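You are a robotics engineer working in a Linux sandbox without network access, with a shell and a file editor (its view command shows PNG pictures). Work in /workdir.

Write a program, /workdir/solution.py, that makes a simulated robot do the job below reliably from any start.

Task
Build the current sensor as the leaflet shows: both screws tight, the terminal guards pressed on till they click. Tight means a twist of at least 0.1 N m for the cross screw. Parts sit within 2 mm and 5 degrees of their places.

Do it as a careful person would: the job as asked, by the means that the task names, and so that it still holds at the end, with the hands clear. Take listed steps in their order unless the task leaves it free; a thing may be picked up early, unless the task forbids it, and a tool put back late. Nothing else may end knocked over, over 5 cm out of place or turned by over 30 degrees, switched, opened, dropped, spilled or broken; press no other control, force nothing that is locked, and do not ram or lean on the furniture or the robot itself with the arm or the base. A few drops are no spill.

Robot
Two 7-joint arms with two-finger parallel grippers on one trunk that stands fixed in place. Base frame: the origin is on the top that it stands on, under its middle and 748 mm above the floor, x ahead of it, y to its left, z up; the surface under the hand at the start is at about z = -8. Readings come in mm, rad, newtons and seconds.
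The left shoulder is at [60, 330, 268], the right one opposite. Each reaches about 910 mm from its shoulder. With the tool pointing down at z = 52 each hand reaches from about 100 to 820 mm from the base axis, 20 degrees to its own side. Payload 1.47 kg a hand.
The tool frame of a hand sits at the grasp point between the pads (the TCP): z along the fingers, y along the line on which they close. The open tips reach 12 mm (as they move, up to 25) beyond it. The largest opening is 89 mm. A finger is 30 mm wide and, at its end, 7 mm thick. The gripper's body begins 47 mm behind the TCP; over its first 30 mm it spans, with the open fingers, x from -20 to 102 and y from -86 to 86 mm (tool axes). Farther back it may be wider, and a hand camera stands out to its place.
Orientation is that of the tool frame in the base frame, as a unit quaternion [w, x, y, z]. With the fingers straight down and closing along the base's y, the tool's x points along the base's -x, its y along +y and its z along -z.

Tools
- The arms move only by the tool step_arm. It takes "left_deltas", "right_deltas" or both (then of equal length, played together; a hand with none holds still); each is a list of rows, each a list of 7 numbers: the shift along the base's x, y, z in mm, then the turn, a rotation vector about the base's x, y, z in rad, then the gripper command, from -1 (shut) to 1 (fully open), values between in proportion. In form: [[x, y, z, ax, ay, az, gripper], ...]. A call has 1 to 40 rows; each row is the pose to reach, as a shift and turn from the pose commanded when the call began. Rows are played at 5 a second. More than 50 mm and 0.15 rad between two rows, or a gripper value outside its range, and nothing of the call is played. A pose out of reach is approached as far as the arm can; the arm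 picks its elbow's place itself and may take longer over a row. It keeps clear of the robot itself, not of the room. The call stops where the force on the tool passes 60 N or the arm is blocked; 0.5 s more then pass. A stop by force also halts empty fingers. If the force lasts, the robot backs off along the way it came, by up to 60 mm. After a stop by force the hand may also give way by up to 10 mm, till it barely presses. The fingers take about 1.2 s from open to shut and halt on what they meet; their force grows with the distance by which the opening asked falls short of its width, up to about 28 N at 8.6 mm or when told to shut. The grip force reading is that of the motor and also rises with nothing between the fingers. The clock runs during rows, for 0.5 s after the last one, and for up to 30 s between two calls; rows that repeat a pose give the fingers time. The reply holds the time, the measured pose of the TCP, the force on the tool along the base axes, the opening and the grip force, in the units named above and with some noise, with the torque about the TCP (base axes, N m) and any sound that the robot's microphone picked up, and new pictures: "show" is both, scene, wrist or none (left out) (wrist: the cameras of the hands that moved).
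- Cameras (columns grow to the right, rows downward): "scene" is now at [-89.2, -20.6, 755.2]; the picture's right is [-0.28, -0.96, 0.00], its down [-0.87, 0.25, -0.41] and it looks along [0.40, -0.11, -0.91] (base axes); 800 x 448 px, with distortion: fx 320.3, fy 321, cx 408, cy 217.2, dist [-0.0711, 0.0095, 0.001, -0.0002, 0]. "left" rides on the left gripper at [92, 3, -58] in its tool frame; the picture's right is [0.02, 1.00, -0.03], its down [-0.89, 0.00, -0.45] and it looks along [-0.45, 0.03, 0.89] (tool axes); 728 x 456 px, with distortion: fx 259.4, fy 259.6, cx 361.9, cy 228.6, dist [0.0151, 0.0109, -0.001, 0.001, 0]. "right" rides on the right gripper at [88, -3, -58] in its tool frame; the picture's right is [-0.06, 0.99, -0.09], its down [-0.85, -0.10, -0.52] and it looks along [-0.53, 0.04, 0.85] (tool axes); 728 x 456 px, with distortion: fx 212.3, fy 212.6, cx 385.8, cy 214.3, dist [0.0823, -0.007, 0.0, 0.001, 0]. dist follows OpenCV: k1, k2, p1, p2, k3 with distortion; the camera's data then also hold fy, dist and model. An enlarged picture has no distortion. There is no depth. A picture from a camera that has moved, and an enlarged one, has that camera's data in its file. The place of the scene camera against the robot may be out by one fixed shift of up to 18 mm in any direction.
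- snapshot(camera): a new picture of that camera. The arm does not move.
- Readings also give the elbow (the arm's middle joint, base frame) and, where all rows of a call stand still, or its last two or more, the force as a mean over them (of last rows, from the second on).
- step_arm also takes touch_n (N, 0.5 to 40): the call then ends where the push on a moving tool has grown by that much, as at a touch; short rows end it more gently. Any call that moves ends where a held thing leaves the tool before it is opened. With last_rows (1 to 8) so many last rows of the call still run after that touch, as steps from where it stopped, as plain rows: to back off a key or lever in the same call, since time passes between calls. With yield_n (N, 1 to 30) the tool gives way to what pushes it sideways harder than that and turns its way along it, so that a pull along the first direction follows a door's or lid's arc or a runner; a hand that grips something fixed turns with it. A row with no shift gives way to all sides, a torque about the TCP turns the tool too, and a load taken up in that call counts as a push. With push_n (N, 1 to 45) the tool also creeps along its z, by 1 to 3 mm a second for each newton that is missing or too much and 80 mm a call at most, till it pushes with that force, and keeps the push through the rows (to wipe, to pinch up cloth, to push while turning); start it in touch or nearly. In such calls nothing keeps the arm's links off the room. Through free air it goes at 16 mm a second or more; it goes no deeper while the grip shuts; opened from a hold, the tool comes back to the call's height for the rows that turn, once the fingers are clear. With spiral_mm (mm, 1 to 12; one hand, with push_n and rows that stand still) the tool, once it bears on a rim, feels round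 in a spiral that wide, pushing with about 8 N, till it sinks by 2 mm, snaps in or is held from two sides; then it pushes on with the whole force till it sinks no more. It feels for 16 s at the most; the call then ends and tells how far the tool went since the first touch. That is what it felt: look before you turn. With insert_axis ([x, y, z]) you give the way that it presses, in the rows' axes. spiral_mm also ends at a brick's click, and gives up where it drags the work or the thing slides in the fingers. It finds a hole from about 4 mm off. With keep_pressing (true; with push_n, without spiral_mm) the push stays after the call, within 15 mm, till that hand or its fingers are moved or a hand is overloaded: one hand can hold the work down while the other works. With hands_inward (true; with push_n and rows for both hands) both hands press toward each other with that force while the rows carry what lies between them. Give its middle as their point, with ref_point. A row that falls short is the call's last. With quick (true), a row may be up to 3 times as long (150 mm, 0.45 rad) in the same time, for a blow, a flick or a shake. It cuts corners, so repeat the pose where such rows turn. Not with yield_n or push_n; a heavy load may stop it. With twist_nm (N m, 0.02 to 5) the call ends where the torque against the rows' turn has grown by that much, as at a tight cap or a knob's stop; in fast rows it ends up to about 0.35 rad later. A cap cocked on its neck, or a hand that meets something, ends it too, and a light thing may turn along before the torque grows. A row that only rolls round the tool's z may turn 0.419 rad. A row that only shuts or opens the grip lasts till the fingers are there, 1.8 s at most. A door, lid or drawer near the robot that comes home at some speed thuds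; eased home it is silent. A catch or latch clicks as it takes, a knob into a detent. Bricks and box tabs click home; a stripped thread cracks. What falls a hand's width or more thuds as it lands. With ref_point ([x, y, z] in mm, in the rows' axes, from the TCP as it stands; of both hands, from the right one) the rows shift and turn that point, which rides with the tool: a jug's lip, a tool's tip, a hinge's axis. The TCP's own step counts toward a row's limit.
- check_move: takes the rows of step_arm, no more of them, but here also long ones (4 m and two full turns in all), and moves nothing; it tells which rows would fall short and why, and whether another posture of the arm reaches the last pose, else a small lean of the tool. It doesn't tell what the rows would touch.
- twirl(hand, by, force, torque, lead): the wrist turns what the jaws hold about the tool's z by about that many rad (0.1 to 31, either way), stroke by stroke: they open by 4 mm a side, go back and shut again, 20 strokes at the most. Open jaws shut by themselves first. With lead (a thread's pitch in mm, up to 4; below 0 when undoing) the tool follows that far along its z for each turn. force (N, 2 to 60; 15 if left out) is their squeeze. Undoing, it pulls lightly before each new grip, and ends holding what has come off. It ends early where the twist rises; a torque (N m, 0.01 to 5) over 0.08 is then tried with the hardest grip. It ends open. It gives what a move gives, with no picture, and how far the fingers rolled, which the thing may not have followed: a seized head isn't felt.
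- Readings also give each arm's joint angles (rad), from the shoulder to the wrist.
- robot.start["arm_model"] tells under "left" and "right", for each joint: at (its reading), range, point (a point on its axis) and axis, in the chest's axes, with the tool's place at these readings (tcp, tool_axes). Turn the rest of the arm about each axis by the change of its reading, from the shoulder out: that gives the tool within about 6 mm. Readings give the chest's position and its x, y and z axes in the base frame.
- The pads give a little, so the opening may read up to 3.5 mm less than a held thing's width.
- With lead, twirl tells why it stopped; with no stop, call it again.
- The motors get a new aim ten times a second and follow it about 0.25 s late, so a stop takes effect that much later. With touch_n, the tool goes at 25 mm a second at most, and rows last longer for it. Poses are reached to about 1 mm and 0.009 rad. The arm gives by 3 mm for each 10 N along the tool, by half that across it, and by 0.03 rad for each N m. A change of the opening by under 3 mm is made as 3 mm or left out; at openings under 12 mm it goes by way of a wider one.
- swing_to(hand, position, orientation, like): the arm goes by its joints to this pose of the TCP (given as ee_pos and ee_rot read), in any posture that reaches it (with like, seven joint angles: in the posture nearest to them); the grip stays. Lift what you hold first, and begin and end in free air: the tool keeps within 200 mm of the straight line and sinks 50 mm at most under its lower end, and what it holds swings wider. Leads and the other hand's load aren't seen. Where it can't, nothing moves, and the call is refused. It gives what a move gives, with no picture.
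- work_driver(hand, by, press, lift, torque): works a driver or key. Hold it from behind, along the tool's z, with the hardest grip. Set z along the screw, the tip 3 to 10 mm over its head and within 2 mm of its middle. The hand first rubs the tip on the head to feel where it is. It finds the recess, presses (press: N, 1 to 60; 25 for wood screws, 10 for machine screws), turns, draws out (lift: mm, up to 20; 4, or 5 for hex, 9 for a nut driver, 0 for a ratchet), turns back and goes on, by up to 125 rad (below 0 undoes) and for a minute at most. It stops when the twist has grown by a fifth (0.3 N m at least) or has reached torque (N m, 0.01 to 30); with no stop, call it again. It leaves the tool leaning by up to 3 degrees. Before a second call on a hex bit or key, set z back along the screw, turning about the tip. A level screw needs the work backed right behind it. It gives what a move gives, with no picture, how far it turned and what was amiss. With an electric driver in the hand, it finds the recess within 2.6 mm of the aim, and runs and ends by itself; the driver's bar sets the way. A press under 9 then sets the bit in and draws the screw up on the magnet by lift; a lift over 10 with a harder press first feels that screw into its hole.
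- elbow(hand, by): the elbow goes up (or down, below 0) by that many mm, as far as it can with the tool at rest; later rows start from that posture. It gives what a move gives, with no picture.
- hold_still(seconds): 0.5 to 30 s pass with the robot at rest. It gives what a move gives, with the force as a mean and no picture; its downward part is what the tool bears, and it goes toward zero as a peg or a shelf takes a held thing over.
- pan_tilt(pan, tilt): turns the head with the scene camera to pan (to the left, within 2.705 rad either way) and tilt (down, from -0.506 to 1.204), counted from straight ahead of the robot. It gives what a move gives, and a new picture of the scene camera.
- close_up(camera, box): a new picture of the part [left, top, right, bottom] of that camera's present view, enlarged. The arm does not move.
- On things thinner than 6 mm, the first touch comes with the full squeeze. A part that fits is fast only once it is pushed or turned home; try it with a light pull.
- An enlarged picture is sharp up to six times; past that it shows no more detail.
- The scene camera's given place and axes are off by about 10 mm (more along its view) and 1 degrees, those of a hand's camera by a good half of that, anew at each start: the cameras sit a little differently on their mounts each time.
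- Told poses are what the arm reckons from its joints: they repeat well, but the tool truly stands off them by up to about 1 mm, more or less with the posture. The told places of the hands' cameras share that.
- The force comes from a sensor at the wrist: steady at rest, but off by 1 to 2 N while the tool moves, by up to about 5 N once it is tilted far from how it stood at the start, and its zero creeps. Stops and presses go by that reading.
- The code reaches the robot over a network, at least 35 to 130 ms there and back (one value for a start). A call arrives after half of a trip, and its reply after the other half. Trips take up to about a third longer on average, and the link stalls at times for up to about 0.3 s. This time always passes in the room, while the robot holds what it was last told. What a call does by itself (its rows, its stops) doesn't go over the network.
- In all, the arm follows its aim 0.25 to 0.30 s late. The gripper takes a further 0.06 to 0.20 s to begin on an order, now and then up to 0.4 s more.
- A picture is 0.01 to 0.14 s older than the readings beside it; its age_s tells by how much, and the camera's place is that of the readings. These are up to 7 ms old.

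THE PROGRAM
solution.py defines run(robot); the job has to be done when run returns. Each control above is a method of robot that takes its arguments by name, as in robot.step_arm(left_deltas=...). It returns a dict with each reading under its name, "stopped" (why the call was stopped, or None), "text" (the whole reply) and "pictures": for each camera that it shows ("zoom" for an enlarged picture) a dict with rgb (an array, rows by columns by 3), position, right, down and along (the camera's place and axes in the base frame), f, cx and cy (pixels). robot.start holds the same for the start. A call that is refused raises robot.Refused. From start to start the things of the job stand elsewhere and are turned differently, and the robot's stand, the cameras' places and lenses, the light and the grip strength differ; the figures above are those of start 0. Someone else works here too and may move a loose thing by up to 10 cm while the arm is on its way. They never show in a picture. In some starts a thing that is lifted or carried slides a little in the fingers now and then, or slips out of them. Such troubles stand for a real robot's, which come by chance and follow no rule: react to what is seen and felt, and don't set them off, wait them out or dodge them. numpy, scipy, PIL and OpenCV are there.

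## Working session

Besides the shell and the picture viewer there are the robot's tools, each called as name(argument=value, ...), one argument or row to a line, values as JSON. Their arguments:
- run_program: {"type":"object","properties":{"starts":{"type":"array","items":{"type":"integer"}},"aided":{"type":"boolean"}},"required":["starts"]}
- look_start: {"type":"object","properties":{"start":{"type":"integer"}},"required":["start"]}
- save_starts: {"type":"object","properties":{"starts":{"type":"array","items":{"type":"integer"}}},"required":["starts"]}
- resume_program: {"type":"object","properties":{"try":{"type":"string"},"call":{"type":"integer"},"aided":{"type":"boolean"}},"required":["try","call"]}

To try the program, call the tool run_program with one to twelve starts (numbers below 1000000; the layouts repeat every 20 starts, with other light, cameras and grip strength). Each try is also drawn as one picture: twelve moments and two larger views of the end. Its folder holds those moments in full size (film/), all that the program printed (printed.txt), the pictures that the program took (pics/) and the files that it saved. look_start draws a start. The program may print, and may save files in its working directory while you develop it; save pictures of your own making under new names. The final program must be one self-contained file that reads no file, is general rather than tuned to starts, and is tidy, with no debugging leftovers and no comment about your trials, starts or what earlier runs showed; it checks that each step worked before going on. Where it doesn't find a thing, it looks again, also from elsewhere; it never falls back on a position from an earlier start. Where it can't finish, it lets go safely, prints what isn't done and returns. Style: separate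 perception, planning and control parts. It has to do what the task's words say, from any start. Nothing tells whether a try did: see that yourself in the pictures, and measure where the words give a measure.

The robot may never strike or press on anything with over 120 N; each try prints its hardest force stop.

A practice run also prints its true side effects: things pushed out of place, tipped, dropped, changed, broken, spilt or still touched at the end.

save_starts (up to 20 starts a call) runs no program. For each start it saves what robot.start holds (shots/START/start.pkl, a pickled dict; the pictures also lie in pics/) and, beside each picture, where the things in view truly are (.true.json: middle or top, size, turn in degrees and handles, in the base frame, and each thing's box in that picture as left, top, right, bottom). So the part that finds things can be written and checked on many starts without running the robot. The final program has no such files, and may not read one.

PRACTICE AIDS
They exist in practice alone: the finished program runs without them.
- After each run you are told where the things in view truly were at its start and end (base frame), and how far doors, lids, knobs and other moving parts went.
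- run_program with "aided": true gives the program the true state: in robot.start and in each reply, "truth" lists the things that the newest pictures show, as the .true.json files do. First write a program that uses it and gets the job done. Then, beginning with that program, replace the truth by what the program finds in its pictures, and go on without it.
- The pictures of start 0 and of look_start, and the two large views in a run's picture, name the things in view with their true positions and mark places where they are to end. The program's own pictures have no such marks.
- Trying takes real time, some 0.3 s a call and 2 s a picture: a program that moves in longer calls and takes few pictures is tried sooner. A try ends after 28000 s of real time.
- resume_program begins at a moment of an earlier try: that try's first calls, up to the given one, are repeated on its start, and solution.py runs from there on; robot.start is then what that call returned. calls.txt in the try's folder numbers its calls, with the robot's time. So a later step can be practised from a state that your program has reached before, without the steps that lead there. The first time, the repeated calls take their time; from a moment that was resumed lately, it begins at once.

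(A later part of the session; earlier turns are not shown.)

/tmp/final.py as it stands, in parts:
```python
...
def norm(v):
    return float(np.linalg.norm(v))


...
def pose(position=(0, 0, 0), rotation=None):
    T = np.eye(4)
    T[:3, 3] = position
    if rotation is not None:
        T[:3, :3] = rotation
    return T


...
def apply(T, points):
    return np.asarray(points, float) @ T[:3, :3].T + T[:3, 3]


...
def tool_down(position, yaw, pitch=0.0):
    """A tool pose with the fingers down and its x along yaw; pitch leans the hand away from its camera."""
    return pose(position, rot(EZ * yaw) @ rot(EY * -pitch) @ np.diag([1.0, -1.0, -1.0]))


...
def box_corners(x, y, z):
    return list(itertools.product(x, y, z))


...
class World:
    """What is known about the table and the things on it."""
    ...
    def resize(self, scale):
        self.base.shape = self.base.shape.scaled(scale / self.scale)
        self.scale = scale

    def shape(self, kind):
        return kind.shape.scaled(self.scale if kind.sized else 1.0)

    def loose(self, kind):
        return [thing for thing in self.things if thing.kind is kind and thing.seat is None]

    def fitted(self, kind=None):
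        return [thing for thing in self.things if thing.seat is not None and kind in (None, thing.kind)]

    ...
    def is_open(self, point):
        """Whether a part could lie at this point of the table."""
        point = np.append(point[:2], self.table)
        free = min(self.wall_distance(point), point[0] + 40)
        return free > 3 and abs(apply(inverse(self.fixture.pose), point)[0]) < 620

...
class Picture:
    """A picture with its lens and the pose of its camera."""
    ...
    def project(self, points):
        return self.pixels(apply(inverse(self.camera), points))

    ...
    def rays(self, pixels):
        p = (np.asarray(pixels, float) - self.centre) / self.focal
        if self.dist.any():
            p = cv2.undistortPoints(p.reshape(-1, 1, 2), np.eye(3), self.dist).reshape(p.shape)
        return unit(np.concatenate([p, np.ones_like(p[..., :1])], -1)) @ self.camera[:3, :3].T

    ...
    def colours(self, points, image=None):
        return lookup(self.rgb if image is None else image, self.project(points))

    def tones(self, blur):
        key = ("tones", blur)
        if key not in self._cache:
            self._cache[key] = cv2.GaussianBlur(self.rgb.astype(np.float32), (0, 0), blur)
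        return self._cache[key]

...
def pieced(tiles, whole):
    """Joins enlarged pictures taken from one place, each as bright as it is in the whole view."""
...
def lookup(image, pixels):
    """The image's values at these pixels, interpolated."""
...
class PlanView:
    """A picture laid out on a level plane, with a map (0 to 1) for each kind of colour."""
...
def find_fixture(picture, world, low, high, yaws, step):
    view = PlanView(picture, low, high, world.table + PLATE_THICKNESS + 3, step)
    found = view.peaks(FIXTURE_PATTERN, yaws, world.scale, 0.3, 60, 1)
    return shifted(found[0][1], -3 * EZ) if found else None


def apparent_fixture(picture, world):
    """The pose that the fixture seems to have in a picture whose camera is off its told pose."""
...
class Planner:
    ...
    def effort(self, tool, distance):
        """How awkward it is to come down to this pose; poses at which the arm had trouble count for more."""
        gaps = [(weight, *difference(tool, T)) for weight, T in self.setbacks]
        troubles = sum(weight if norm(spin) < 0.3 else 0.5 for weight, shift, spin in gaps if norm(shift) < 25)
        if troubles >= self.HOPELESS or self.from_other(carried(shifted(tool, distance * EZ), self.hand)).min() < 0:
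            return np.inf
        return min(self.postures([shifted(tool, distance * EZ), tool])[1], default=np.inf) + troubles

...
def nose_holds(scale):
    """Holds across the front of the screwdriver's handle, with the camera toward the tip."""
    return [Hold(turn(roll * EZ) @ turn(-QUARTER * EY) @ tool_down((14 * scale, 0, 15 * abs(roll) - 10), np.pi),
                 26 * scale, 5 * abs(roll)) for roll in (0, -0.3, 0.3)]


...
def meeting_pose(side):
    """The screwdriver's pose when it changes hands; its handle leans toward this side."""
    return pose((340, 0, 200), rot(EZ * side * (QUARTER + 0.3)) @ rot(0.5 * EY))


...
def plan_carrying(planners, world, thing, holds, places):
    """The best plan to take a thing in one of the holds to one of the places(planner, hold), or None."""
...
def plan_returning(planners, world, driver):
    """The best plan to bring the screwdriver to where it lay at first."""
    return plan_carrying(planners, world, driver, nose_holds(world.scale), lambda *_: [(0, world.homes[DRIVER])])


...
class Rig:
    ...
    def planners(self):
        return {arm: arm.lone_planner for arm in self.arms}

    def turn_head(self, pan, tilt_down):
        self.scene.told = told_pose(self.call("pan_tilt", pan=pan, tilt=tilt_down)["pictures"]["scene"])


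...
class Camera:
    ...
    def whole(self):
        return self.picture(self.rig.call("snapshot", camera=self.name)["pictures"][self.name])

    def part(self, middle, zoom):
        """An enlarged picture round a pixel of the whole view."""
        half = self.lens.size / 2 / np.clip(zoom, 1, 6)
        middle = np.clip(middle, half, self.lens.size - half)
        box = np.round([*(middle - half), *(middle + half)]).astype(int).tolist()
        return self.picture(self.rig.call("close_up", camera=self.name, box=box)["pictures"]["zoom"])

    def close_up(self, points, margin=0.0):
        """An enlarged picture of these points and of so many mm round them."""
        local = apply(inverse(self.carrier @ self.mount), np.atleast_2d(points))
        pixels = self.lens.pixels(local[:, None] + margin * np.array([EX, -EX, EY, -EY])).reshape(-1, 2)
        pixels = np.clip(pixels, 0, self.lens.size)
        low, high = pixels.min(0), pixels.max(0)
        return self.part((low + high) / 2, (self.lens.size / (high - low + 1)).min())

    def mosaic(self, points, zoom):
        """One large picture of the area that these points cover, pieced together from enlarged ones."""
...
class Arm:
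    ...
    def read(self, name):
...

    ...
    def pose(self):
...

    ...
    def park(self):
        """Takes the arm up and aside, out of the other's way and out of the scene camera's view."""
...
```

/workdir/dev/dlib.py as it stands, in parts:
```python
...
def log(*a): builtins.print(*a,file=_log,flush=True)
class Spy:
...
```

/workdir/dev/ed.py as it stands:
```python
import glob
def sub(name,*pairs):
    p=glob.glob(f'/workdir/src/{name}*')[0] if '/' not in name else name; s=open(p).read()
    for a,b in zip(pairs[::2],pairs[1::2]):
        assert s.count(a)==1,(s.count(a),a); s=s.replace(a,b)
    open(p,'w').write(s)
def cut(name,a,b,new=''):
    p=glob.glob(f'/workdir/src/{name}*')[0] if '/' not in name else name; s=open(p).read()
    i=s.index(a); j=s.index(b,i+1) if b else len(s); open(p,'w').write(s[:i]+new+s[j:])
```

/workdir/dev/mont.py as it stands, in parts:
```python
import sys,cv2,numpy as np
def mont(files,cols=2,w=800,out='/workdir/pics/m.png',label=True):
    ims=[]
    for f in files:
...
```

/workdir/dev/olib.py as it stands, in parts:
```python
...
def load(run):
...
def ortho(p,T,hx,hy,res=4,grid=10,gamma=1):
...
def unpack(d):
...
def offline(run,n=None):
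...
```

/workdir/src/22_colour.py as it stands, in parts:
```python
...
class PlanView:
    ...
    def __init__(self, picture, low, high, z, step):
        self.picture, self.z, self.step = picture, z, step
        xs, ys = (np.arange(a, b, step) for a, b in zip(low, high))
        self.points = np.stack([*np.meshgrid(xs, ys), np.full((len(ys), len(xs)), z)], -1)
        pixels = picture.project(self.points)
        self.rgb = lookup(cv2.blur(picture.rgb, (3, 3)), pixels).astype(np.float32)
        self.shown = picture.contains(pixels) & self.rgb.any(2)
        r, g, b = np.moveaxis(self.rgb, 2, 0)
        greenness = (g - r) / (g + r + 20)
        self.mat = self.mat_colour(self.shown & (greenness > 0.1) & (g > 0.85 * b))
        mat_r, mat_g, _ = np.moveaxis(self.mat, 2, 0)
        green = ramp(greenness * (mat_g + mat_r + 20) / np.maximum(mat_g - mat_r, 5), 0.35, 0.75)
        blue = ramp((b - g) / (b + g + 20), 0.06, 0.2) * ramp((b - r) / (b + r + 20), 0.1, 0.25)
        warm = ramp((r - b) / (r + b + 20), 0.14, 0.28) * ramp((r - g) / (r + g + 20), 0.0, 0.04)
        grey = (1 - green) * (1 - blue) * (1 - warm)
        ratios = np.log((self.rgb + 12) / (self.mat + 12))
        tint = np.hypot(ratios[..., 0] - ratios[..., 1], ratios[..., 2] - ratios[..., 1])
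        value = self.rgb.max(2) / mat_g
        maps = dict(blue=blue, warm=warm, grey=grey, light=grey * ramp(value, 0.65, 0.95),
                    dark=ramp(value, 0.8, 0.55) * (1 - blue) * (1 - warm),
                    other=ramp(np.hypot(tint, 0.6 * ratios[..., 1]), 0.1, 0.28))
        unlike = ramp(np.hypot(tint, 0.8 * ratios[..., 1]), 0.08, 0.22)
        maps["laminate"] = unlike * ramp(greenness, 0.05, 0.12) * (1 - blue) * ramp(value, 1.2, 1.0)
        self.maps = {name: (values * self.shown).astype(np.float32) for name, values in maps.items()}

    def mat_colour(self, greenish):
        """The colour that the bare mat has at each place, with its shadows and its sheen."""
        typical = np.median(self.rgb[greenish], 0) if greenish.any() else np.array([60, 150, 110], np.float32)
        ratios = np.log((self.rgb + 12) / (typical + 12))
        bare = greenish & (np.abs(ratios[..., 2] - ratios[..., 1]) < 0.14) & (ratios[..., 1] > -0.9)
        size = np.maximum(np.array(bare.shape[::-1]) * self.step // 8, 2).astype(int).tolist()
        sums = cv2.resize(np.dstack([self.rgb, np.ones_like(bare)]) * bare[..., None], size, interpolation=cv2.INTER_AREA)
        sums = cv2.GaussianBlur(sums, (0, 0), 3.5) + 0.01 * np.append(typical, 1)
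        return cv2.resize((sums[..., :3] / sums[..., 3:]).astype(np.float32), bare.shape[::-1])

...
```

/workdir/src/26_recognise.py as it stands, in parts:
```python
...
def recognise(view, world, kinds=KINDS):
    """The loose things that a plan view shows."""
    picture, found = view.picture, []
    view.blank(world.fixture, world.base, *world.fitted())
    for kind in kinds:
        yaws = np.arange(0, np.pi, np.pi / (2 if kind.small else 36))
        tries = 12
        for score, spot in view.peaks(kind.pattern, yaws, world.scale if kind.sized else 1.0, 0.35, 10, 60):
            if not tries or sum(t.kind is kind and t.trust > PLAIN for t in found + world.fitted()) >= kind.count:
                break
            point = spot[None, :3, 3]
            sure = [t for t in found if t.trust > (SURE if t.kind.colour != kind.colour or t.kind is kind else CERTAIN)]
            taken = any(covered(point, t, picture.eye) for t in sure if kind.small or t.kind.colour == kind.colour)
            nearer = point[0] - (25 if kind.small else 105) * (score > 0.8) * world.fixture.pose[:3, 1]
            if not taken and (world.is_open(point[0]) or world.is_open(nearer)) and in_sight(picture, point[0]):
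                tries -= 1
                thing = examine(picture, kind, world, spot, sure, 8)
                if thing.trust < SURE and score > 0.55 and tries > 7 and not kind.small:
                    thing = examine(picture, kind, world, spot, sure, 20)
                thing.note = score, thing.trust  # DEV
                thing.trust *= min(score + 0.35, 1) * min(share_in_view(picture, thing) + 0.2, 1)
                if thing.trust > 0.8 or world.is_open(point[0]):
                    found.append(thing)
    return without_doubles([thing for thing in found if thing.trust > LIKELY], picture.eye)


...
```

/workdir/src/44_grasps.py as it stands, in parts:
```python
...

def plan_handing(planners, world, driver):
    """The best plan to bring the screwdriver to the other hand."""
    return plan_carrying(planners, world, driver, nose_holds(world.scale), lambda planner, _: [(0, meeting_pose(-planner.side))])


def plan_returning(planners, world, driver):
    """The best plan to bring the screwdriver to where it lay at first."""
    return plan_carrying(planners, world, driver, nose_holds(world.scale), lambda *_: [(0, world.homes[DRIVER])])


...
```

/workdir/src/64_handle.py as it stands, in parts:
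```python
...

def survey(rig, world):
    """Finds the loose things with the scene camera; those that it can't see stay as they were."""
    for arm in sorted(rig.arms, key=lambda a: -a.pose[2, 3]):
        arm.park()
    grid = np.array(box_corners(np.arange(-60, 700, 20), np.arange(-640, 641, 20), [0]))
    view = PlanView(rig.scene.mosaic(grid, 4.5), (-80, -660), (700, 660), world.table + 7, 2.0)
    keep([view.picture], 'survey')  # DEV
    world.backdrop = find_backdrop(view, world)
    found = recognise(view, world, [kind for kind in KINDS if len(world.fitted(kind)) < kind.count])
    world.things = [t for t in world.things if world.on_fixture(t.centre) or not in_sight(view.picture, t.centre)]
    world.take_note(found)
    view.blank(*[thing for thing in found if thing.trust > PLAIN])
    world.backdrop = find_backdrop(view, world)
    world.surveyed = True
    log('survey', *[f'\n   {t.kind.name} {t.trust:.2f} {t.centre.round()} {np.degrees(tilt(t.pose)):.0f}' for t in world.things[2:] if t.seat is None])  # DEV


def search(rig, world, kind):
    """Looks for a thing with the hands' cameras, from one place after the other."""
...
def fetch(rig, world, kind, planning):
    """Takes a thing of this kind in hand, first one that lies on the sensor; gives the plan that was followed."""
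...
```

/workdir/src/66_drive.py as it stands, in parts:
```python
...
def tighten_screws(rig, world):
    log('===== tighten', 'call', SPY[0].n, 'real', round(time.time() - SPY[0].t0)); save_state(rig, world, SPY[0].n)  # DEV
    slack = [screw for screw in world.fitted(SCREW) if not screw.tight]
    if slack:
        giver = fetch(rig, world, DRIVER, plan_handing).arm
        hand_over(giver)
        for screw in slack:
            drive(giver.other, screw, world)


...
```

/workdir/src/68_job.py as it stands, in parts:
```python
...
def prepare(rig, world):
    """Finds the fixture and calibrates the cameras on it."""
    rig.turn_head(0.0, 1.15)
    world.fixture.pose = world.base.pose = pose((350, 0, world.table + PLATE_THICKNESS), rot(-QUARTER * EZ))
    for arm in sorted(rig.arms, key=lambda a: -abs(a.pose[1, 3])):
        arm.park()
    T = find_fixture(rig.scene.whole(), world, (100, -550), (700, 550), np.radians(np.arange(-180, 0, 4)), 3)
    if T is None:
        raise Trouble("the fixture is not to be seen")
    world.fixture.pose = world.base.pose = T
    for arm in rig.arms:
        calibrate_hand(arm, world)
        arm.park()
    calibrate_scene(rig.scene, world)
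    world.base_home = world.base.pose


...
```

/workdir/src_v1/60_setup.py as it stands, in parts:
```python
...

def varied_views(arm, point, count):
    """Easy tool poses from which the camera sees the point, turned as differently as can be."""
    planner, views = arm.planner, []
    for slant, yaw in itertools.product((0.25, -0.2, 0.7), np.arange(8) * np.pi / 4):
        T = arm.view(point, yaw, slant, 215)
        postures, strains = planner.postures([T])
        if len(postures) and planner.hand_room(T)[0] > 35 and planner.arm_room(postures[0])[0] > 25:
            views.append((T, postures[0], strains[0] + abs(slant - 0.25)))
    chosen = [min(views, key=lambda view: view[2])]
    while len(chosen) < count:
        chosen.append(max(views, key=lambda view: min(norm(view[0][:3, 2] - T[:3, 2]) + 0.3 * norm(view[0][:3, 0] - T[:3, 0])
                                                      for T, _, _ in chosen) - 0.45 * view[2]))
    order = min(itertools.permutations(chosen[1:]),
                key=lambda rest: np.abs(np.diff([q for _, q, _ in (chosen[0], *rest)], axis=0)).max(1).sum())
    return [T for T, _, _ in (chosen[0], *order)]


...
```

run_program(
  starts=[151,128,107],
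  aided=true,
)

```text
start 151: the program ran to its end; ended at 11 s after 21 calls; force stops 0; side effects: none; picture: runs/048_start151/film.png
truly, at the start (base frame, mm): steel core middle [159.0, 139.0, 5.0], turned -97.0 degrees; copper bar middle [387.0, 375.0, 7.0], turned -90.0 degrees; sensing block middle [263.0, 333.0, 0.0], turned 73.0 degrees; steel core middle [281.0, 13.0, 5.0], turned -86.0 degrees; copper bar middle [464.0, 332.0, 3.0], turned -81.0 degrees; sensing block middle [531.0, 393.0, 0.0], turned -175.0 degrees; copper bar middle [393.0, 247.0, -5.0], turned -108.0 degrees; sensing block middle [269.0, 400.0, 0.0], turned 71.0 degrees; long circuit board middle [267.0, -120.0, 3.0], turned 82.0 degrees; sensor hood middle [518.0, -233.0, 4.0], turned 178.0 degrees; terminal guard middle [151.0, -112.0, 0.0], turned -88.0 degrees; terminal guard middle [158.0, 35.0, 0.0], turned 91.0 degrees; leaflet middle [618.0, 114.0, 116.0], turned -88.0 degrees; cross screwdriver middle [470.0, 79.0, 8.0], turned -91.0 degrees; current sensor base middle [352.0, 97.0, 20.0], turned -85.0 degrees; capacitor middle [587.0, 462.0, 17.0], turned -131.0 degrees
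truly, at the end (base frame, mm): steel core middle [159.0, 139.0, 5.0], turned -97.0 degrees; copper bar middle [387.0, 375.0, 7.0], turned -90.0 degrees; sensing block middle [263.0, 333.0, 0.0], turned 73.0 degrees; steel core middle [281.0, 13.0, 5.0], turned -86.0 degrees; copper bar middle [464.0, 332.0, 3.0], turned -81.0 degrees; sensing block middle [531.0, 393.0, 0.0], turned -175.0 degrees; copper bar middle [393.0, 247.0, -5.0], turned -108.0 degrees; sensing block middle [269.0, 400.0, 0.0], turned 71.0 degrees; long circuit board middle [267.0, -120.0, 3.0], turned 82.0 degrees; sensor hood middle [518.0, -233.0, 4.0], turned 178.0 degrees; cross screw middle [68.0, 182.0, -3.0], turned 147.0 degrees; terminal guard middle [151.0, -112.0, 0.0], turned -88.0 degrees; cross screw middle [187.0, 211.0, -3.0], turned 133.0 degrees; terminal guard middle [158.0, 35.0, 0.0], turned 91.0 degrees

start 128: the program ran to its end; ended at 13 s after 25 calls; force stops 0; side effects: none; picture: runs/048_start128/film.png
truly, at the start (base frame, mm): steel core middle [422.0, 225.0, 5.0], turned 64.0 degrees; copper bar middle [393.0, 369.0, 7.0], turned -92.0 degrees; sensing block middle [351.0, 236.0, 0.0], turned 78.0 degrees; steel core middle [528.0, 305.0, 5.0], turned 177.0 degrees; copper bar middle [432.0, 341.0, 7.0], turned -78.0 degrees; sensing block middle [244.0, 371.0, 0.0], turned 129.0 degrees; steel core middle [457.0, 456.0, 5.0], turned 113.0 degrees; copper bar middle [419.0, 291.0, 7.0], turned -107.0 degrees; sensing block middle [246.0, 307.0, 0.0], turned -91.0 degrees; long circuit board middle [218.0, -160.0, 3.0], turned 159.0 degrees; sensor hood middle [439.0, -240.0, 4.0], turned 24.0 degrees; cross screw middle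 [227.0, -16.0, -3.0], turned -32.0 degrees; terminal guard middle [143.0, 4.0, 0.0], turned -74.0 degrees; cross screw middle [291.0, -92.0, -3.0], turned -20.0 degrees; terminal guard middle [115.0, -182.0, 0.0], turned -73.0 degrees; leaflet middle [674.0, 100.0, 135.0], turned -89.0 degrees
truly, at the end (base frame, mm): steel core middle [422.0, 225.0, 5.0], turned 64.0 degrees; copper bar middle [393.0, 369.0, 7.0], turned -92.0 degrees; sensing block middle [351.0, 236.0, 0.0], turned 78.0 degrees; steel core middle [528.0, 305.0, 5.0], turned 177.0 degrees; copper bar middle [432.0, 341.0, 7.0], turned -78.0 degrees; sensing block middle [244.0, 371.0, 0.0], turned 129.0 degrees; steel core middle [457.0, 456.0, 5.0], turned 113.0 degrees; copper bar middle [419.0, 291.0, 7.0], turned -107.0 degrees; sensing block middle [246.0, 307.0, 0.0], turned -91.0 degrees; long circuit board middle [218.0, -160.0, 3.0], turned 159.0 degrees; sensor hood middle [439.0, -240.0, 4.0], turned 24.0 degrees; cross screw middle [227.0, -16.0, -3.0], turned -32.0 degrees; terminal guard middle [143.0, 4.0, 0.0], turned -74.0 degrees; cross screw middle [291.0, -92.0, -3.0], turned -20.0 degrees; terminal guard middle [115.0, -182.0, 0.0], turned -73.0 degrees

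start 107: the program ran to its end; ended at 13 s after 25 calls; force stops 0; side effects: none; picture: runs/048_start107/film.png
truly, at the start (base frame, mm): steel core middle [218.0, 159.0, 9.0], turned -135.0 degrees; copper bar middle [371.0, 374.0, 0.0], turned -59.0 degrees; sensing block middle [255.0, 359.0, 5.0], turned -176.0 degrees; steel core middle [466.0, 177.0, 9.0], turned 130.0 degrees; copper bar middle [344.0, 284.0, 7.0], turned -106.0 degrees; sensing block middle [103.0, 36.0, 5.0], turned -134.0 degrees; steel core middle [158.0, 196.0, 9.0], turned -9.0 degrees; copper bar middle [371.0, 225.0, 11.0], turned -104.0 degrees; sensing block middle [217.0, -18.0, 5.0], turned 67.0 degrees; long circuit board middle [242.0, -266.0, 8.0], turned 75.0 degrees; sensor hood middle [473.0, -171.0, 9.0], turned 97.0 degrees; cross screw middle [273.0, -113.0, 2.0], turned -144.0 degrees; terminal guard middle [171.0, -59.0, 5.0], turned -60.0 degrees; cross screw middle [158.0, 57.0, 2.0], turned 138.0 degrees; terminal guard middle [376.0, -124.0, 5.0], turned 117.0 degrees; leaflet middle [641.0, 44.0, 136.0], turned -93.0 degrees
truly, at the end (base frame, mm): steel core middle [218.0, 159.0, 9.0], turned -135.0 degrees; copper bar middle [371.0, 374.0, 0.0], turned -59.0 degrees; sensing block middle [255.0, 359.0, 5.0], turned -176.0 degrees; steel core middle [466.0, 177.0, 9.0], turned 130.0 degrees; copper bar middle [344.0, 284.0, 7.0], turned -106.0 degrees; sensing block middle [103.0, 36.0, 5.0], turned -134.0 degrees; steel core middle [158.0, 196.0, 9.0], turned -9.0 degrees; copper bar middle [371.0, 225.0, 11.0], turned -104.0 degrees; sensing block middle [217.0, -18.0, 5.0], turned 67.0 degrees; long circuit board middle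 [242.0, -266.0, 8.0], turned 75.0 degrees; sensor hood middle [473.0, -171.0, 9.0], turned 97.0 degrees; cross screw middle [273.0, -113.0, 2.0], turned -144.0 degrees; terminal guard middle [171.0, -59.0, 5.0], turned -60.0 degrees; cross screw middle [158.0, 57.0, 2.0], turned 138.0 degrees; terminal guard middle [376.0, -124.0, 5.0], turned 117.0 degrees
```

```bash
cd /workdir; rm -rf runs/048*/pics; cat > /tmp/t.py <<'EOF'
exec(open('/workdir/dev/olib.py').read())
for n in (151,107):
    whole,*tiles=[Picture(d,d['camera'],'scene') for d in pickle.load(open(f'runs/048_start{n}/tiles.pkl','rb'))]
    for t in tiles[3:11:2]:
        probes = np.array(list(itertools.product(np.linspace(0.05, 0.95, 60), repeat=2))) * t.size
        W=whole.colours(t.eye + 1e3 * t.rays(probes),whole.tones(1.5)); T=lookup(t.tones(8),probes)
        mat=(T[:,1]>2*T[:,0])&(T[:,1]>80); grey=(np.ptp(T,axis=1)<0.25*T[:,1])&(T[:,1]>90); dark=T.max(1)<60
        print(n,*[f'{name} {np.median(T[m],0).round()}->{np.median(W[m],0).round()}' for name,m in (('mat',mat),('grey',grey),('dark',dark)) if m.sum()>10])
EOF
python3 /tmp/t.py
```

```text
151 mat [ 32. 142. 131.]->[ 50. 192. 180.] grey [139. 159. 156.]->[183. 208. 203.] dark [26. 37. 38.]->[35. 50. 51.]
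151 mat [ 28. 146. 131.]->[ 27. 145. 129.] grey [113. 143. 133.]->[117. 150. 140.] dark [35. 41. 41.]->[34. 41. 41.]
151 mat [ 49. 163. 148.]->[ 48. 159. 144.] grey [118. 146. 136.]->[117. 142. 133.] dark [33. 44. 48.]->[29. 42. 46.]
151 mat [ 25. 173. 152.]->[ 23. 169. 149.] grey [152. 180. 171.]->[147. 181. 171.]
107 mat [ 38. 139.  72.]->[ 59. 196. 108.] grey [164. 173. 167.]->[218. 229. 224.] dark [29. 43. 36.]->[41. 59. 51.]
107 mat [ 35. 174.  84.]->[ 36. 172.  84.] grey [133. 151. 141.]->[133. 149. 144.] dark [39. 43. 41.]->[38. 41. 40.]
107 mat [ 58. 174.  97.]->[ 57. 173.  96.] grey [138. 153. 145.]->[136. 150. 142.] dark [31. 40. 36.]->[28. 38. 34.]
107 mat [ 38. 189.  91.]->[ 37. 184.  89.] grey [128. 142. 144.]->[130. 145. 149.] dark [41. 43. 42.]->[40. 42. 42.]
```

```bash
cd /workdir; cat > /tmp/t.py <<'EOF'
exec(open('/workdir/dev/olib.py').read())
ims=[]
for n in (151,):
    whole,*tiles=[Picture(d,d['camera'],'scene') for d in pickle.load(open(f'runs/048_start{n}/tiles.pkl','rb'))]
    for t in tiles:
        probes = np.array(list(itertools.product(np.linspace(0.05, 0.95, 20), repeat=2))) * t.size
        print(np.median((whole.colours(t.eye + 1e3 * t.rays(probes)) + 1.0) / (lookup(t.rgb, probes) + 1.0), 0),end=' ')
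    k=min(tiles,key=lambda t:norm(t.project(np.array([350,0,0.]))-t.size/2))
    for p in (whole,pieced(tiles,whole),k): ims.append(ortho(p,pose((400,0,0),rot(-QUARTER*EZ)),250,200,1,0))
mont(ims,3,400)
EOF
python3 /tmp/t.py
```

```text
[0.79 0.82 0.81] [0.97 0.97 0.96] [1.39 1.36 1.38] [1.39 1.34 1.36] [1. 1. 1.] [0.97 0.99 0.98] [0.97 0.99 0.99] [0.98 0.98 0.98] [0.87 0.98 0.99] [0.94 0.98 0.98] [0.97 0.97 0.97] [0.97 0.97 0.97] [0.95 0.97 0.97] [0.97 0.97 0.97] [1.12 1.12 1.12] [1.03 1.03 1.03] 
```

View /workdir/pics/m.png

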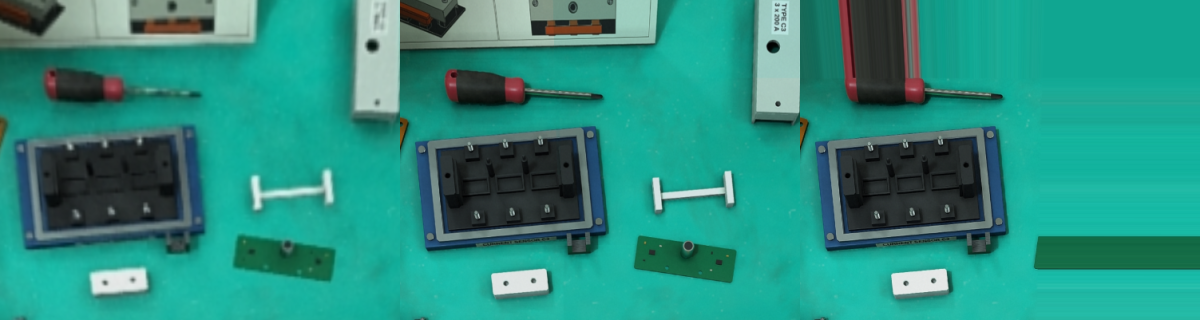

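```bash
cd /workdir; cat > /tmp/t.py <<'EOF'
exec(open('/workdir/dev/olib.py').read())
S=pickle.load(open('/workdir/dev/surveys.pkl','rb'))
rim = [(x, k*57.9, 4.55) for x in range(-80, 81, 10) for k in SIGNS]
pts=dict(rim=rim,holder=[(x,-120+y,3) for x in (-28,-5,0,5,28) for y in (-4,0,4)],mat=[(x,-170,-10) for x in range(-80,80,10)],plate=[(k*104,y,0) for k in SIGNS for y in range(-30,30,5)])
for n in (151,128,107):
    s=S[n]; w=World(); w.resize(s['scale']); w.fixture.pose=s['fixture']; w.base.pose=s['base']; w.table=s['table']
    whole,*tiles=[Picture(d,d['camera'],'scene') for d in pickle.load(open(f'runs/048_start{n}/tiles.pkl','rb'))]
    m=pieced(tiles,whole); T=apparent_fixture(m,w); fx=unpack(s['fix'])
    D=[d for d in pickle.load(open(s['run']+'/kept.pkl','rb')) if d['label']=='survey']
    for name,p,F in [('whole',whole,T),('mosaic now',m,T),('fix',fx,apparent_fixture(fx,w))]+[(d['n'],unpack(d),s['fixture']) for d in D[:4]]:
        print(n,name,*[f'{k} {np.median(p.colours(apply(F,v)),0)}' for k,v in pts.items()])
EOF
python3 /tmp/t.py
```

```text
151 whole rim [103.  123.5 125. ] holder [227. 231. 230.] mat [ 32.5 174.  155. ] plate [ 34.  72. 110.]
151 mosaic now rim [104.5 124.5 118. ] holder [223. 227. 226.] mat [ 32.5 177.5 157.5] plate [ 35.  75. 114.]
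151 fix rim [146.5 168.  160. ] holder [230. 232. 231.] mat [ 50.5 228.5 215.5] plate [ 54.5 107.  153. ]
151 69 rim [ 90.  126.5 115. ] holder [154. 176. 170.] mat [ 34.  170.  153.5] plate [ 33.5  80.  111. ]
151 143 rim [ 90.5 126.5 116. ] holder [154. 175. 170.] mat [ 33.5 170.  153.5] plate [ 32.   80.5 111.5]
151 779 rim [ 91.5 124.5 115. ] holder [155. 177. 172.] mat [ 34. 173. 156.] plate [ 33.   81.  112.5]
151 1056 rim [ 98.  120.5 115. ] holder [155. 178. 172.] mat [ 34.  174.  156.5] plate [ 34.  78. 110.]
128 whole rim [148.5 160.  158. ] holder [227. 243. 236.] mat [ 47.5 172.  149. ] plate [ 49.  84. 129.]
128 mosaic now rim [145. 156. 152.] holder [223. 242. 235.] mat [ 46. 170. 148.] plate [ 50.  84. 133.]
128 fix rim [207.5 223.5 221. ] holder [254. 254. 254.] mat [ 82.5 247.5 230. ] plate [ 79.5 133.  199. ]
128 73 rim [126.  157.5 148.5] holder [184. 196. 192.] mat [ 49.  169.5 149. ] plate [ 49.   93.5 133. ]
128 827 rim [126.  154.5 145. ] holder [184. 196. 192.] mat [ 48. 168. 148.] plate [ 49.   94.5 135. ]
128 1069 rim [135.5 153.  146. ] holder [183. 196. 192.] mat [ 47.5 170.  149. ] plate [ 49.5  87.5 129.5]
128 1143 rim [134.  152.  145.5] holder [183. 195. 191.] mat [ 46.5 169.5 148. ] plate [ 49.5  86.  128.5]
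107 whole rim [155.  171.5 165. ] holder [254. 255. 252.] mat [ 46.  199.5  99. ] plate [ 62.  93. 142.]
107 mosaic now rim [160.5 168.  163.5] holder [252. 251. 250.] mat [ 46.  200.5  98. ] plate [ 64.   97.  146.5]
107 fix rim [208.  220.5 214.5] holder [254. 254. 254.] mat [ 73. 253. 182.] plate [ 90.  136.  199.5]
107 74 rim [147.  169.5 153. ] holder [182. 200. 184.] mat [ 46.5 198.5 100. ] plate [ 62.5 103.  140.5]
107 236 rim [148.  171.5 156. ] holder [181. 201. 185.] mat [ 46.5 199.5 101. ] plate [ 63. 103. 141.]
107 355 rim [150.5 167.  151.5] holder [182. 200. 184.] mat [ 46.  199.  100.5] plate [ 63.5 103.5 141.5]
107 976 rim [155.  164.5 158.5] holder [182. 200. 184.] mat [ 47. 200. 101.] plate [ 62.   94.5 141.5]
```

```bash
cd /workdir; cat > /tmp/t.py <<'EOF'
exec(open('/workdir/dev/olib.py').read())
S=pickle.load(open('/workdir/dev/surveys.pkl','rb')); ims=[]
n=151; s=S[n]
whole,*tiles=[Picture(d,d['camera'],'scene') for d in pickle.load(open(f'runs/048_start{n}/tiles.pkl','rb'))]
for p in (pieced(tiles,whole),unpack(s['fix']),unpack(s['pic']),unpack(S[136]['pic']),unpack(next(d for d in pickle.load(open('runs/045_start136/kept.pkl','rb')) if d['label']=='survey'))): 
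    ims.append(ortho(p,pose((320,20,0),rot(-QUARTER*EZ)),190,130,1,0))
mont(ims,3,380); print(S[136]['run'])
EOF
python3 /tmp/t.py
```

```text
/workdir/runs/042_start136
```

View /workdir/pics/m.png

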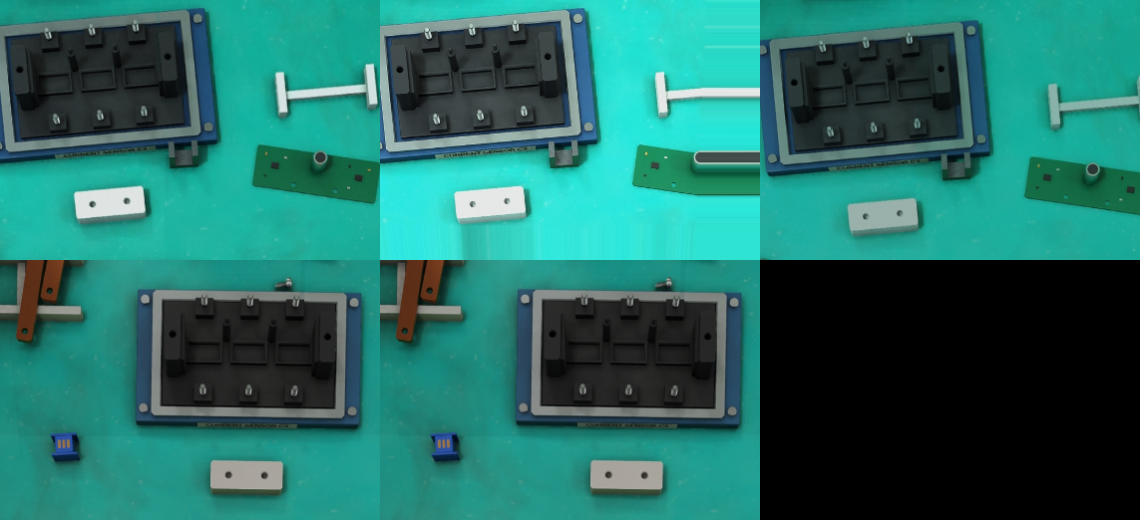

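```bash
cd /workdir; cat > solution.py <<'EOF'
exec(open('/workdir/dev/dlib.py').read())
def gain(t,whole):
    probes = np.array(list(itertools.product(np.linspace(0.05, 0.95, 20), repeat=2))) * t.size
    return round(float(np.median((whole.colours(t.eye + 1e3 * t.rays(probes)) + 1.0) / (lookup(t.rgb, probes) + 1.0))),2),round(float(t.rgb.mean()))
def run(robot):
    global pieced
    robot=Spy(robot); SPY.append(robot); world=World(); rig=Rig(robot,world); rig.turn_head(0.0,1.15); s=int(os.getcwd().split('start')[-1])
    for arm in sorted(rig.arms, key=lambda a: -abs(a.pose[1, 3])): arm.park()
    def pieced(tiles,whole): log([gain(t,whole) for t in tiles],whole.rgb.mean())
    w=rig.scene.whole(); T=find_fixture(w, world, (100, -550), (700, 550), np.radians(np.arange(-180, 0, 4)), 3)
    if s==151: log('full',gain(rig.scene.part((400,224),1),w))
    if s==107: a=rig.arms[0]; log('finger',gain(a.camera.close_up(apply(a.pose,(0,47,0)),26),a.camera.whole()))
    else: log('fix',gain(rig.scene.close_up(apply(T, world.fixture.shape.box), 45),w))
    rig.scene.mosaic(np.array(box_corners(np.arange(-60, 700, 20), np.arange(-640, 641, 20), [0])), 4.5)
    log('fix',gain(rig.scene.close_up(apply(T, world.fixture.shape.box), 45),w))
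EOF
```

```text
(no output)
```

run_program(
  starts=[151,128,107],
  aided=true,
)

```text
start 151: the program ran to its end; ended at 12 s after 25 calls; force stops 0; side effects: none; picture: runs/049_start151/film.png
truly, at the start (base frame, mm): steel core middle [159.0, 139.0, 5.0], turned -97.0 degrees; copper bar middle [387.0, 375.0, 7.0], turned -90.0 degrees; sensing block middle [263.0, 333.0, 0.0], turned 73.0 degrees; steel core middle [281.0, 13.0, 5.0], turned -86.0 degrees; copper bar middle [464.0, 332.0, 3.0], turned -81.0 degrees; sensing block middle [531.0, 393.0, 0.0], turned -175.0 degrees; copper bar middle [393.0, 247.0, -5.0], turned -108.0 degrees; sensing block middle [269.0, 400.0, 0.0], turned 71.0 degrees; long circuit board middle [267.0, -120.0, 3.0], turned 82.0 degrees; sensor hood middle [518.0, -233.0, 4.0], turned 178.0 degrees; terminal guard middle [151.0, -112.0, 0.0], turned -88.0 degrees; terminal guard middle [158.0, 35.0, 0.0], turned 91.0 degrees; leaflet middle [618.0, 114.0, 116.0], turned -88.0 degrees; cross screwdriver middle [470.0, 79.0, 8.0], turned -91.0 degrees; current sensor base middle [352.0, 97.0, 20.0], turned -85.0 degrees; capacitor middle [587.0, 462.0, 17.0], turned -131.0 degrees
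truly, at the end (base frame, mm): steel core middle [159.0, 139.0, 5.0], turned -97.0 degrees; copper bar middle [387.0, 375.0, 7.0], turned -90.0 degrees; sensing block middle [263.0, 333.0, 0.0], turned 73.0 degrees; steel core middle [281.0, 13.0, 5.0], turned -86.0 degrees; copper bar middle [464.0, 332.0, 3.0], turned -81.0 degrees; sensing block middle [531.0, 393.0, 0.0], turned -175.0 degrees; copper bar middle [393.0, 247.0, -5.0], turned -108.0 degrees; sensing block middle [269.0, 400.0, 0.0], turned 71.0 degrees; long circuit board middle [267.0, -120.0, 3.0], turned 82.0 degrees; sensor hood middle [518.0, -233.0, 4.0], turned 178.0 degrees; cross screw middle [68.0, 182.0, -3.0], turned 147.0 degrees; terminal guard middle [151.0, -112.0, 0.0], turned -88.0 degrees; cross screw middle [187.0, 211.0, -3.0], turned 133.0 degrees; terminal guard middle [158.0, 35.0, 0.0], turned 91.0 degrees

start 128: the program ran to its end; ended at 14 s after 28 calls; force stops 0; side effects: none; picture: runs/049_start128/film.png
truly, at the start (base frame, mm): steel core middle [422.0, 225.0, 5.0], turned 64.0 degrees; copper bar middle [393.0, 369.0, 7.0], turned -92.0 degrees; sensing block middle [351.0, 236.0, 0.0], turned 78.0 degrees; steel core middle [528.0, 305.0, 5.0], turned 177.0 degrees; copper bar middle [432.0, 341.0, 7.0], turned -78.0 degrees; sensing block middle [244.0, 371.0, 0.0], turned 129.0 degrees; steel core middle [457.0, 456.0, 5.0], turned 113.0 degrees; copper bar middle [419.0, 291.0, 7.0], turned -107.0 degrees; sensing block middle [246.0, 307.0, 0.0], turned -91.0 degrees; long circuit board middle [218.0, -160.0, 3.0], turned 159.0 degrees; sensor hood middle [439.0, -240.0, 4.0], turned 24.0 degrees; cross screw middle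 [227.0, -16.0, -3.0], turned -32.0 degrees; terminal guard middle [143.0, 4.0, 0.0], turned -74.0 degrees; cross screw middle [291.0, -92.0, -3.0], turned -20.0 degrees; terminal guard middle [115.0, -182.0, 0.0], turned -73.0 degrees; leaflet middle [674.0, 100.0, 135.0], turned -89.0 degrees
truly, at the end (base frame, mm): steel core middle [422.0, 225.0, 5.0], turned 64.0 degrees; copper bar middle [393.0, 369.0, 7.0], turned -92.0 degrees; sensing block middle [351.0, 236.0, 0.0], turned 78.0 degrees; steel core middle [528.0, 305.0, 5.0], turned 177.0 degrees; copper bar middle [432.0, 341.0, 7.0], turned -78.0 degrees; sensing block middle [244.0, 371.0, 0.0], turned 129.0 degrees; steel core middle [457.0, 456.0, 5.0], turned 113.0 degrees; copper bar middle [419.0, 291.0, 7.0], turned -107.0 degrees; sensing block middle [246.0, 307.0, 0.0], turned -91.0 degrees; long circuit board middle [218.0, -160.0, 3.0], turned 159.0 degrees; sensor hood middle [439.0, -240.0, 4.0], turned 24.0 degrees; cross screw middle [227.0, -16.0, -3.0], turned -32.0 degrees; terminal guard middle [143.0, 4.0, 0.0], turned -74.0 degrees; cross screw middle [291.0, -92.0, -3.0], turned -20.0 degrees; terminal guard middle [115.0, -182.0, 0.0], turned -73.0 degrees

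start 107: the program ran to its end; ended at 14 s after 29 calls; force stops 0; side effects: none; picture: runs/049_start107/film.png
truly, at the start (base frame, mm): steel core middle [218.0, 159.0, 9.0], turned -135.0 degrees; copper bar middle [371.0, 374.0, 0.0], turned -59.0 degrees; sensing block middle [255.0, 359.0, 5.0], turned -176.0 degrees; steel core middle [466.0, 177.0, 9.0], turned 130.0 degrees; copper bar middle [344.0, 284.0, 7.0], turned -106.0 degrees; sensing block middle [103.0, 36.0, 5.0], turned -134.0 degrees; steel core middle [158.0, 196.0, 9.0], turned -9.0 degrees; copper bar middle [371.0, 225.0, 11.0], turned -104.0 degrees; sensing block middle [217.0, -18.0, 5.0], turned 67.0 degrees; long circuit board middle [242.0, -266.0, 8.0], turned 75.0 degrees; sensor hood middle [473.0, -171.0, 9.0], turned 97.0 degrees; cross screw middle [273.0, -113.0, 2.0], turned -144.0 degrees; terminal guard middle [171.0, -59.0, 5.0], turned -60.0 degrees; cross screw middle [158.0, 57.0, 2.0], turned 138.0 degrees; terminal guard middle [376.0, -124.0, 5.0], turned 117.0 degrees; leaflet middle [641.0, 44.0, 136.0], turned -93.0 degrees
truly, at the end (base frame, mm): steel core middle [218.0, 159.0, 9.0], turned -135.0 degrees; copper bar middle [371.0, 374.0, 0.0], turned -59.0 degrees; sensing block middle [255.0, 359.0, 5.0], turned -176.0 degrees; steel core middle [466.0, 177.0, 9.0], turned 130.0 degrees; copper bar middle [344.0, 284.0, 7.0], turned -106.0 degrees; sensing block middle [103.0, 36.0, 5.0], turned -134.0 degrees; steel core middle [158.0, 196.0, 9.0], turned -9.0 degrees; copper bar middle [371.0, 225.0, 11.0], turned -104.0 degrees; sensing block middle [217.0, -18.0, 5.0], turned 67.0 degrees; long circuit board middle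 [242.0, -266.0, 8.0], turned 75.0 degrees; sensor hood middle [473.0, -171.0, 9.0], turned 97.0 degrees; cross screw middle [273.0, -113.0, 2.0], turned -144.0 degrees; terminal guard middle [171.0, -59.0, 5.0], turned -60.0 degrees; cross screw middle [158.0, 57.0, 2.0], turned 138.0 degrees; terminal guard middle [376.0, -124.0, 5.0], turned 117.0 degrees
```

```bash
cd /workdir; grep -v "^  #" runs/049*/log.txt; rm -rf runs/049*/pics
```

```text
runs/049_start107/log.txt:finger (1.3, 92)
runs/049_start107/log.txt:[(0.91, 101), (0.99, 123), (1.33, 140), (1.36, 136), (0.96, 85), (0.98, 98), (0.98, 112), (0.98, 115), (0.97, 123), (0.98, 101), (0.99, 106), (0.99, 93), (0.97, 110), (0.99, 107), (0.99, 137), (1.0, 126), (1.0, 85), (1.0, 103), (1.0, 176), (1.0, 180)] 125.33364955357143
runs/049_start107/log.txt:fix (0.97, 97)
runs/049_start128/log.txt:fix (0.74, 127)
runs/049_start128/log.txt:[(0.75, 120), (0.76, 160), (1.24, 152), (1.12, 160), (0.75, 109), (0.74, 128), (0.75, 144), (0.73, 140), (0.76, 143), (0.75, 138), (0.75, 145), (0.74, 120), (0.76, 155), (0.77, 155), (0.82, 152), (0.76, 147), (0.75, 127), (0.77, 150), (0.95, 200), (1.03, 168)] 122.10873883928572
runs/049_start128/log.txt:fix (0.74, 127)
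runs/049_start151/log.txt:full (0.99, 126)
runs/049_start151/log.txt:fix (0.91, 101)
runs/049_start151/log.txt:[(0.9, 110), (0.96, 134), (1.31, 127), (1.2, 132), (0.88, 114), (0.86, 106), (0.85, 112), (0.85, 114), (0.86, 132), (0.85, 129), (0.85, 130), (0.84, 118), (0.84, 106), (0.88, 122), (1.2, 131), (1.1, 141)] 126.06400018601191
runs/049_start151/log.txt:fix (0.85, 108)
```

```bash
cd /workdir/dev; cat > /tmp/e.py <<'EOF'
from ed import *
sub('20','(lookup(t.rgb, probes) + 1.0), 0)\n        evened = np.clip(t.rgb * gain.astype(np.float32), 1, 255)','(lookup(t.rgb, probes) + 1.0))\n        evened = np.clip(t.rgb * np.float32(gain), 1, 255)')
sub('64','''def survey(rig, world):
    """Finds the loose things with the scene camera; those that it can't see stay as they were."""
    for arm in sorted(rig.arms, key=lambda a: -a.pose[2, 3]):
        arm.park()
    grid = np.array(box_corners(np.arange(-60, 700, 20), np.arange(-640, 641, 20), [0]))
    view = PlanView(rig.scene.mosaic(grid, 4.5), (-80, -660), (700, 660), world.table + 7, 2.0)
''','''def survey(rig, world):
    """Finds the loose things with the scene camera; those that it can't see stay as they were."""
    for arm in sorted(rig.arms, key=lambda a: -a.pose[2, 3]):
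        arm.park()
    view = PlanView(overview(rig), (-80, -660), (700, 660), world.table + 7, 2.0)
''')
sub('60','''def varied_views(''','''def overview(rig):
    """A sharp picture of the whole table."""
    return rig.scene.mosaic(np.array(box_corners(np.arange(-60, 700, 20), np.arange(-640, 641, 20), [0])), 4.5)


def varied_views(''')
sub('68','find_fixture(rig.scene.whole(), world','find_fixture(overview(rig), world')
sub('22','''        ratios = np.log((self.rgb + 12) / (self.mat + 12))
        tint''','''        ratios = self.ratios(self.mat)
        tint''','''        ratios = np.log((self.rgb + 12) / (typical + 12))
        bare = greenish & (np.abs(ratios[..., 2] - ratios[..., 1]) < 0.14) & (ratios[..., 1] > -0.9)
''','''        r, g, b = np.moveaxis(self.ratios(typical), 2, 0)
        bare = greenish & (np.abs(b - g) < 0.14) & (r - g < 0.6) & (g > -0.9)
''','''    def mat_colour(self''','''    def ratios(self, colour):
        """How much brighter the view is than a green, as logarithms; a weak red is raised clear of the noise."""
        floor = 12 + np.maximum(0.3 * colour[..., 1:2] - colour, 0)
        return np.log((self.rgb + floor) / (colour + floor))

    def mat_colour(self''')
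EOF
PYTHONPATH=. python3 /tmp/e.py; cd ..; python3 dev/t31.py a 151 128 107 130 140 100
```

```text
bar rack TP 6 med 0.6699999999999999 low 0.62@140 0.65@100 0.65@130 0.69@128 | FP 0  | MISS
board rack TP 6 med 0.87 low 0.51@140 0.56@100 0.84@151 0.9@128 | FP 0  | MISS
screw holder TP 6 med 0.825 low 0.56@130 0.61@107 0.79@140 0.86@100 | FP 0  | MISS
screwdriver TP 5 med 0.67 low 0.64@130 0.65@128 0.67@100 0.71@107 | FP 1 0.58@140 | MISS
hood TP 6 med 0.955 low 0.93@107 0.94@140 0.95@151 0.96@100 | FP 0  | MISS
board TP 6 med 0.79 low 0.77@130 0.79@100 0.79@107 0.79@140 | FP 0  | MISS
terminal guard TP 12 med 0.795 low 0.69@140 0.74@100 0.75@128 0.75@130 | FP 0  | MISS
bar TP 18 med 0.915 low 0.47@107 0.63@107 0.73@151 0.82@128 | FP 0  | MISS
sensing block TP 18 med 0.815 low 0.63@130 0.78@100 0.78@107 0.79@130 | FP 0  | MISS
core TP 17 med 0.88 low 0.77@130 0.82@140 0.85@100 0.85@100 | FP 0  | MISS
screw TP 9 med 0.7 low 0.6@128 0.6@128 0.68@130 0.68@151 | FP 3 0.76@107 0.62@100 0.56@140 | MISS
driver room [(37, 140), (39, 100), (61, 107), (63, 151), (72, 130), (76, 128)] scores [0.99, 1.11, 1.12, 1.13, 1.14, 1.16]
```

```bash
cd /workdir/dev; cat > /tmp/e.py <<'EOF'
from ed import *
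sub('64','if thing.trust > PLAIN])','if thing.trust > SURE])')
sub('26','if thing.trust > 0.8 or world.is_open(point[0]):','if thing.trust > (SURE if kind is DRIVER else 0.8) or world.is_open(point[0]):')
cut('44','def plan_handing(','def plan_returning(','''def driving_effort(planner, screw):
    """How awkward it is for an arm to stand the screwdriver on a screw."""
    return min(planner.effort(tool_down(screw.pose[:3, 3] + 185 * EZ, k * QUARTER), 45) for k in range(4))


def plan_handing(planners, world, driver, efforts):
    """The best plan to bring the screwdriver to the other hand, given the effort of working it for each side."""
    def meetings(planner, _):
        return [(efforts[-planner.side], meeting_pose(-planner.side))]

    return plan_carrying(planners, world, driver, nose_holds(world.scale), meetings)


''')
sub('66','''        giver = fetch(rig, world, DRIVER, plan_handing).arm
''','''        efforts = {planner.side: max(driving_effort(planner, screw) for screw in slack)
                   for planner in rig.planners.values()}
        giver = fetch(rig, world, DRIVER, functools.partial(plan_handing, efforts=efforts)).arm
''')
EOF
PYTHONPATH=. python3 /tmp/e.py; cd ..; cat > /tmp/t.py <<'EOF'
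exec(open('/workdir/dev/olib.py').read())
import re
for run in sorted(glob.glob('runs/04[26]*')):
    m=re.search(r'===== tighten call (\d+)',open(run+'/log.txt').read())
    if not m: continue
    rig,world=offline(run[5:],int(m[1])); sl=world.fitted(SCREW); d=world.loose(DRIVER)[0]
    eff={p.side:max(driving_effort(p,s) for s in sl) for p in rig.planners.values()}
    P=[plan_handing({a:p},world,d,{1:0,-1:0}) for a,p in rig.planners.items()]
    print(run[-3:],world.base.pose[:2,3].round(),'drive L,R',np.array(list(eff.values())),'give L,R',[p and round(float(p.cost),1) for p in P])
EOF
python3 /tmp/t.py
```

```text
134 [344. -52.] drive L,R [0.16 0.07] give L,R [2.4, 2.4]
135 [329. -26.] drive L,R [0.12 0.08] give L,R [3.4, 2.4]
138 [361.  -1.] drive L,R [0.11 0.1 ] give L,R [2.5, 2.4]
139 [343. -38.] drive L,R [0.14 0.08] give L,R [3.5, 2.5]
143 [347. 115.] drive L,R [0.07 0.27] give L,R [4.6, 3.1]
148 [361.  93.] drive L,R [0.07 0.24] give L,R [2.4, 2.9]
152 [371.  95.] drive L,R [0.07 0.26] give L,R [2.5, 2.8]
164 [362. -51.] drive L,R [0.16 0.08] give L,R [2.7, 2.4]
190 [326.  39.] drive L,R [0.08 0.13] give L,R [2.4, 2.5]
140 [333. -89.] drive L,R [0.22 0.07] give L,R [3.8, 4.1]
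141 [352. -94.] drive L,R [0.24 0.06] give L,R [2.7, 2.4]
142 [326. 146.] drive L,R [0.1  0.38] give L,R [4.3, 3.0]
145 [349.   1.] drive L,R [0.11 0.1 ] give L,R [2.4, 2.4]
147 [333.  52.] drive L,R [0.07 0.15] give L,R [2.4, 2.5]
149 [319.  66.] drive L,R [0.09 0.15] give L,R [2.3, 2.4]
151 [352.  99.] drive L,R [0.06 0.23] give L,R [None, None]
156 [352. -41.] drive L,R [0.15 0.08] give L,R [2.5, 2.6]
157 [ 361. -228.] drive L,R [inf 0.1] give L,R [None, 2.4]
166 [357. 183.] drive L,R [0.08 0.96] give L,R [2.5, 2.8]
172 [370.  95.] drive L,R [0.07 0.26] give L,R [2.4, 2.7]
184 [362. -52.] drive L,R [0.16 0.08] give L,R [2.7, 2.4]
```

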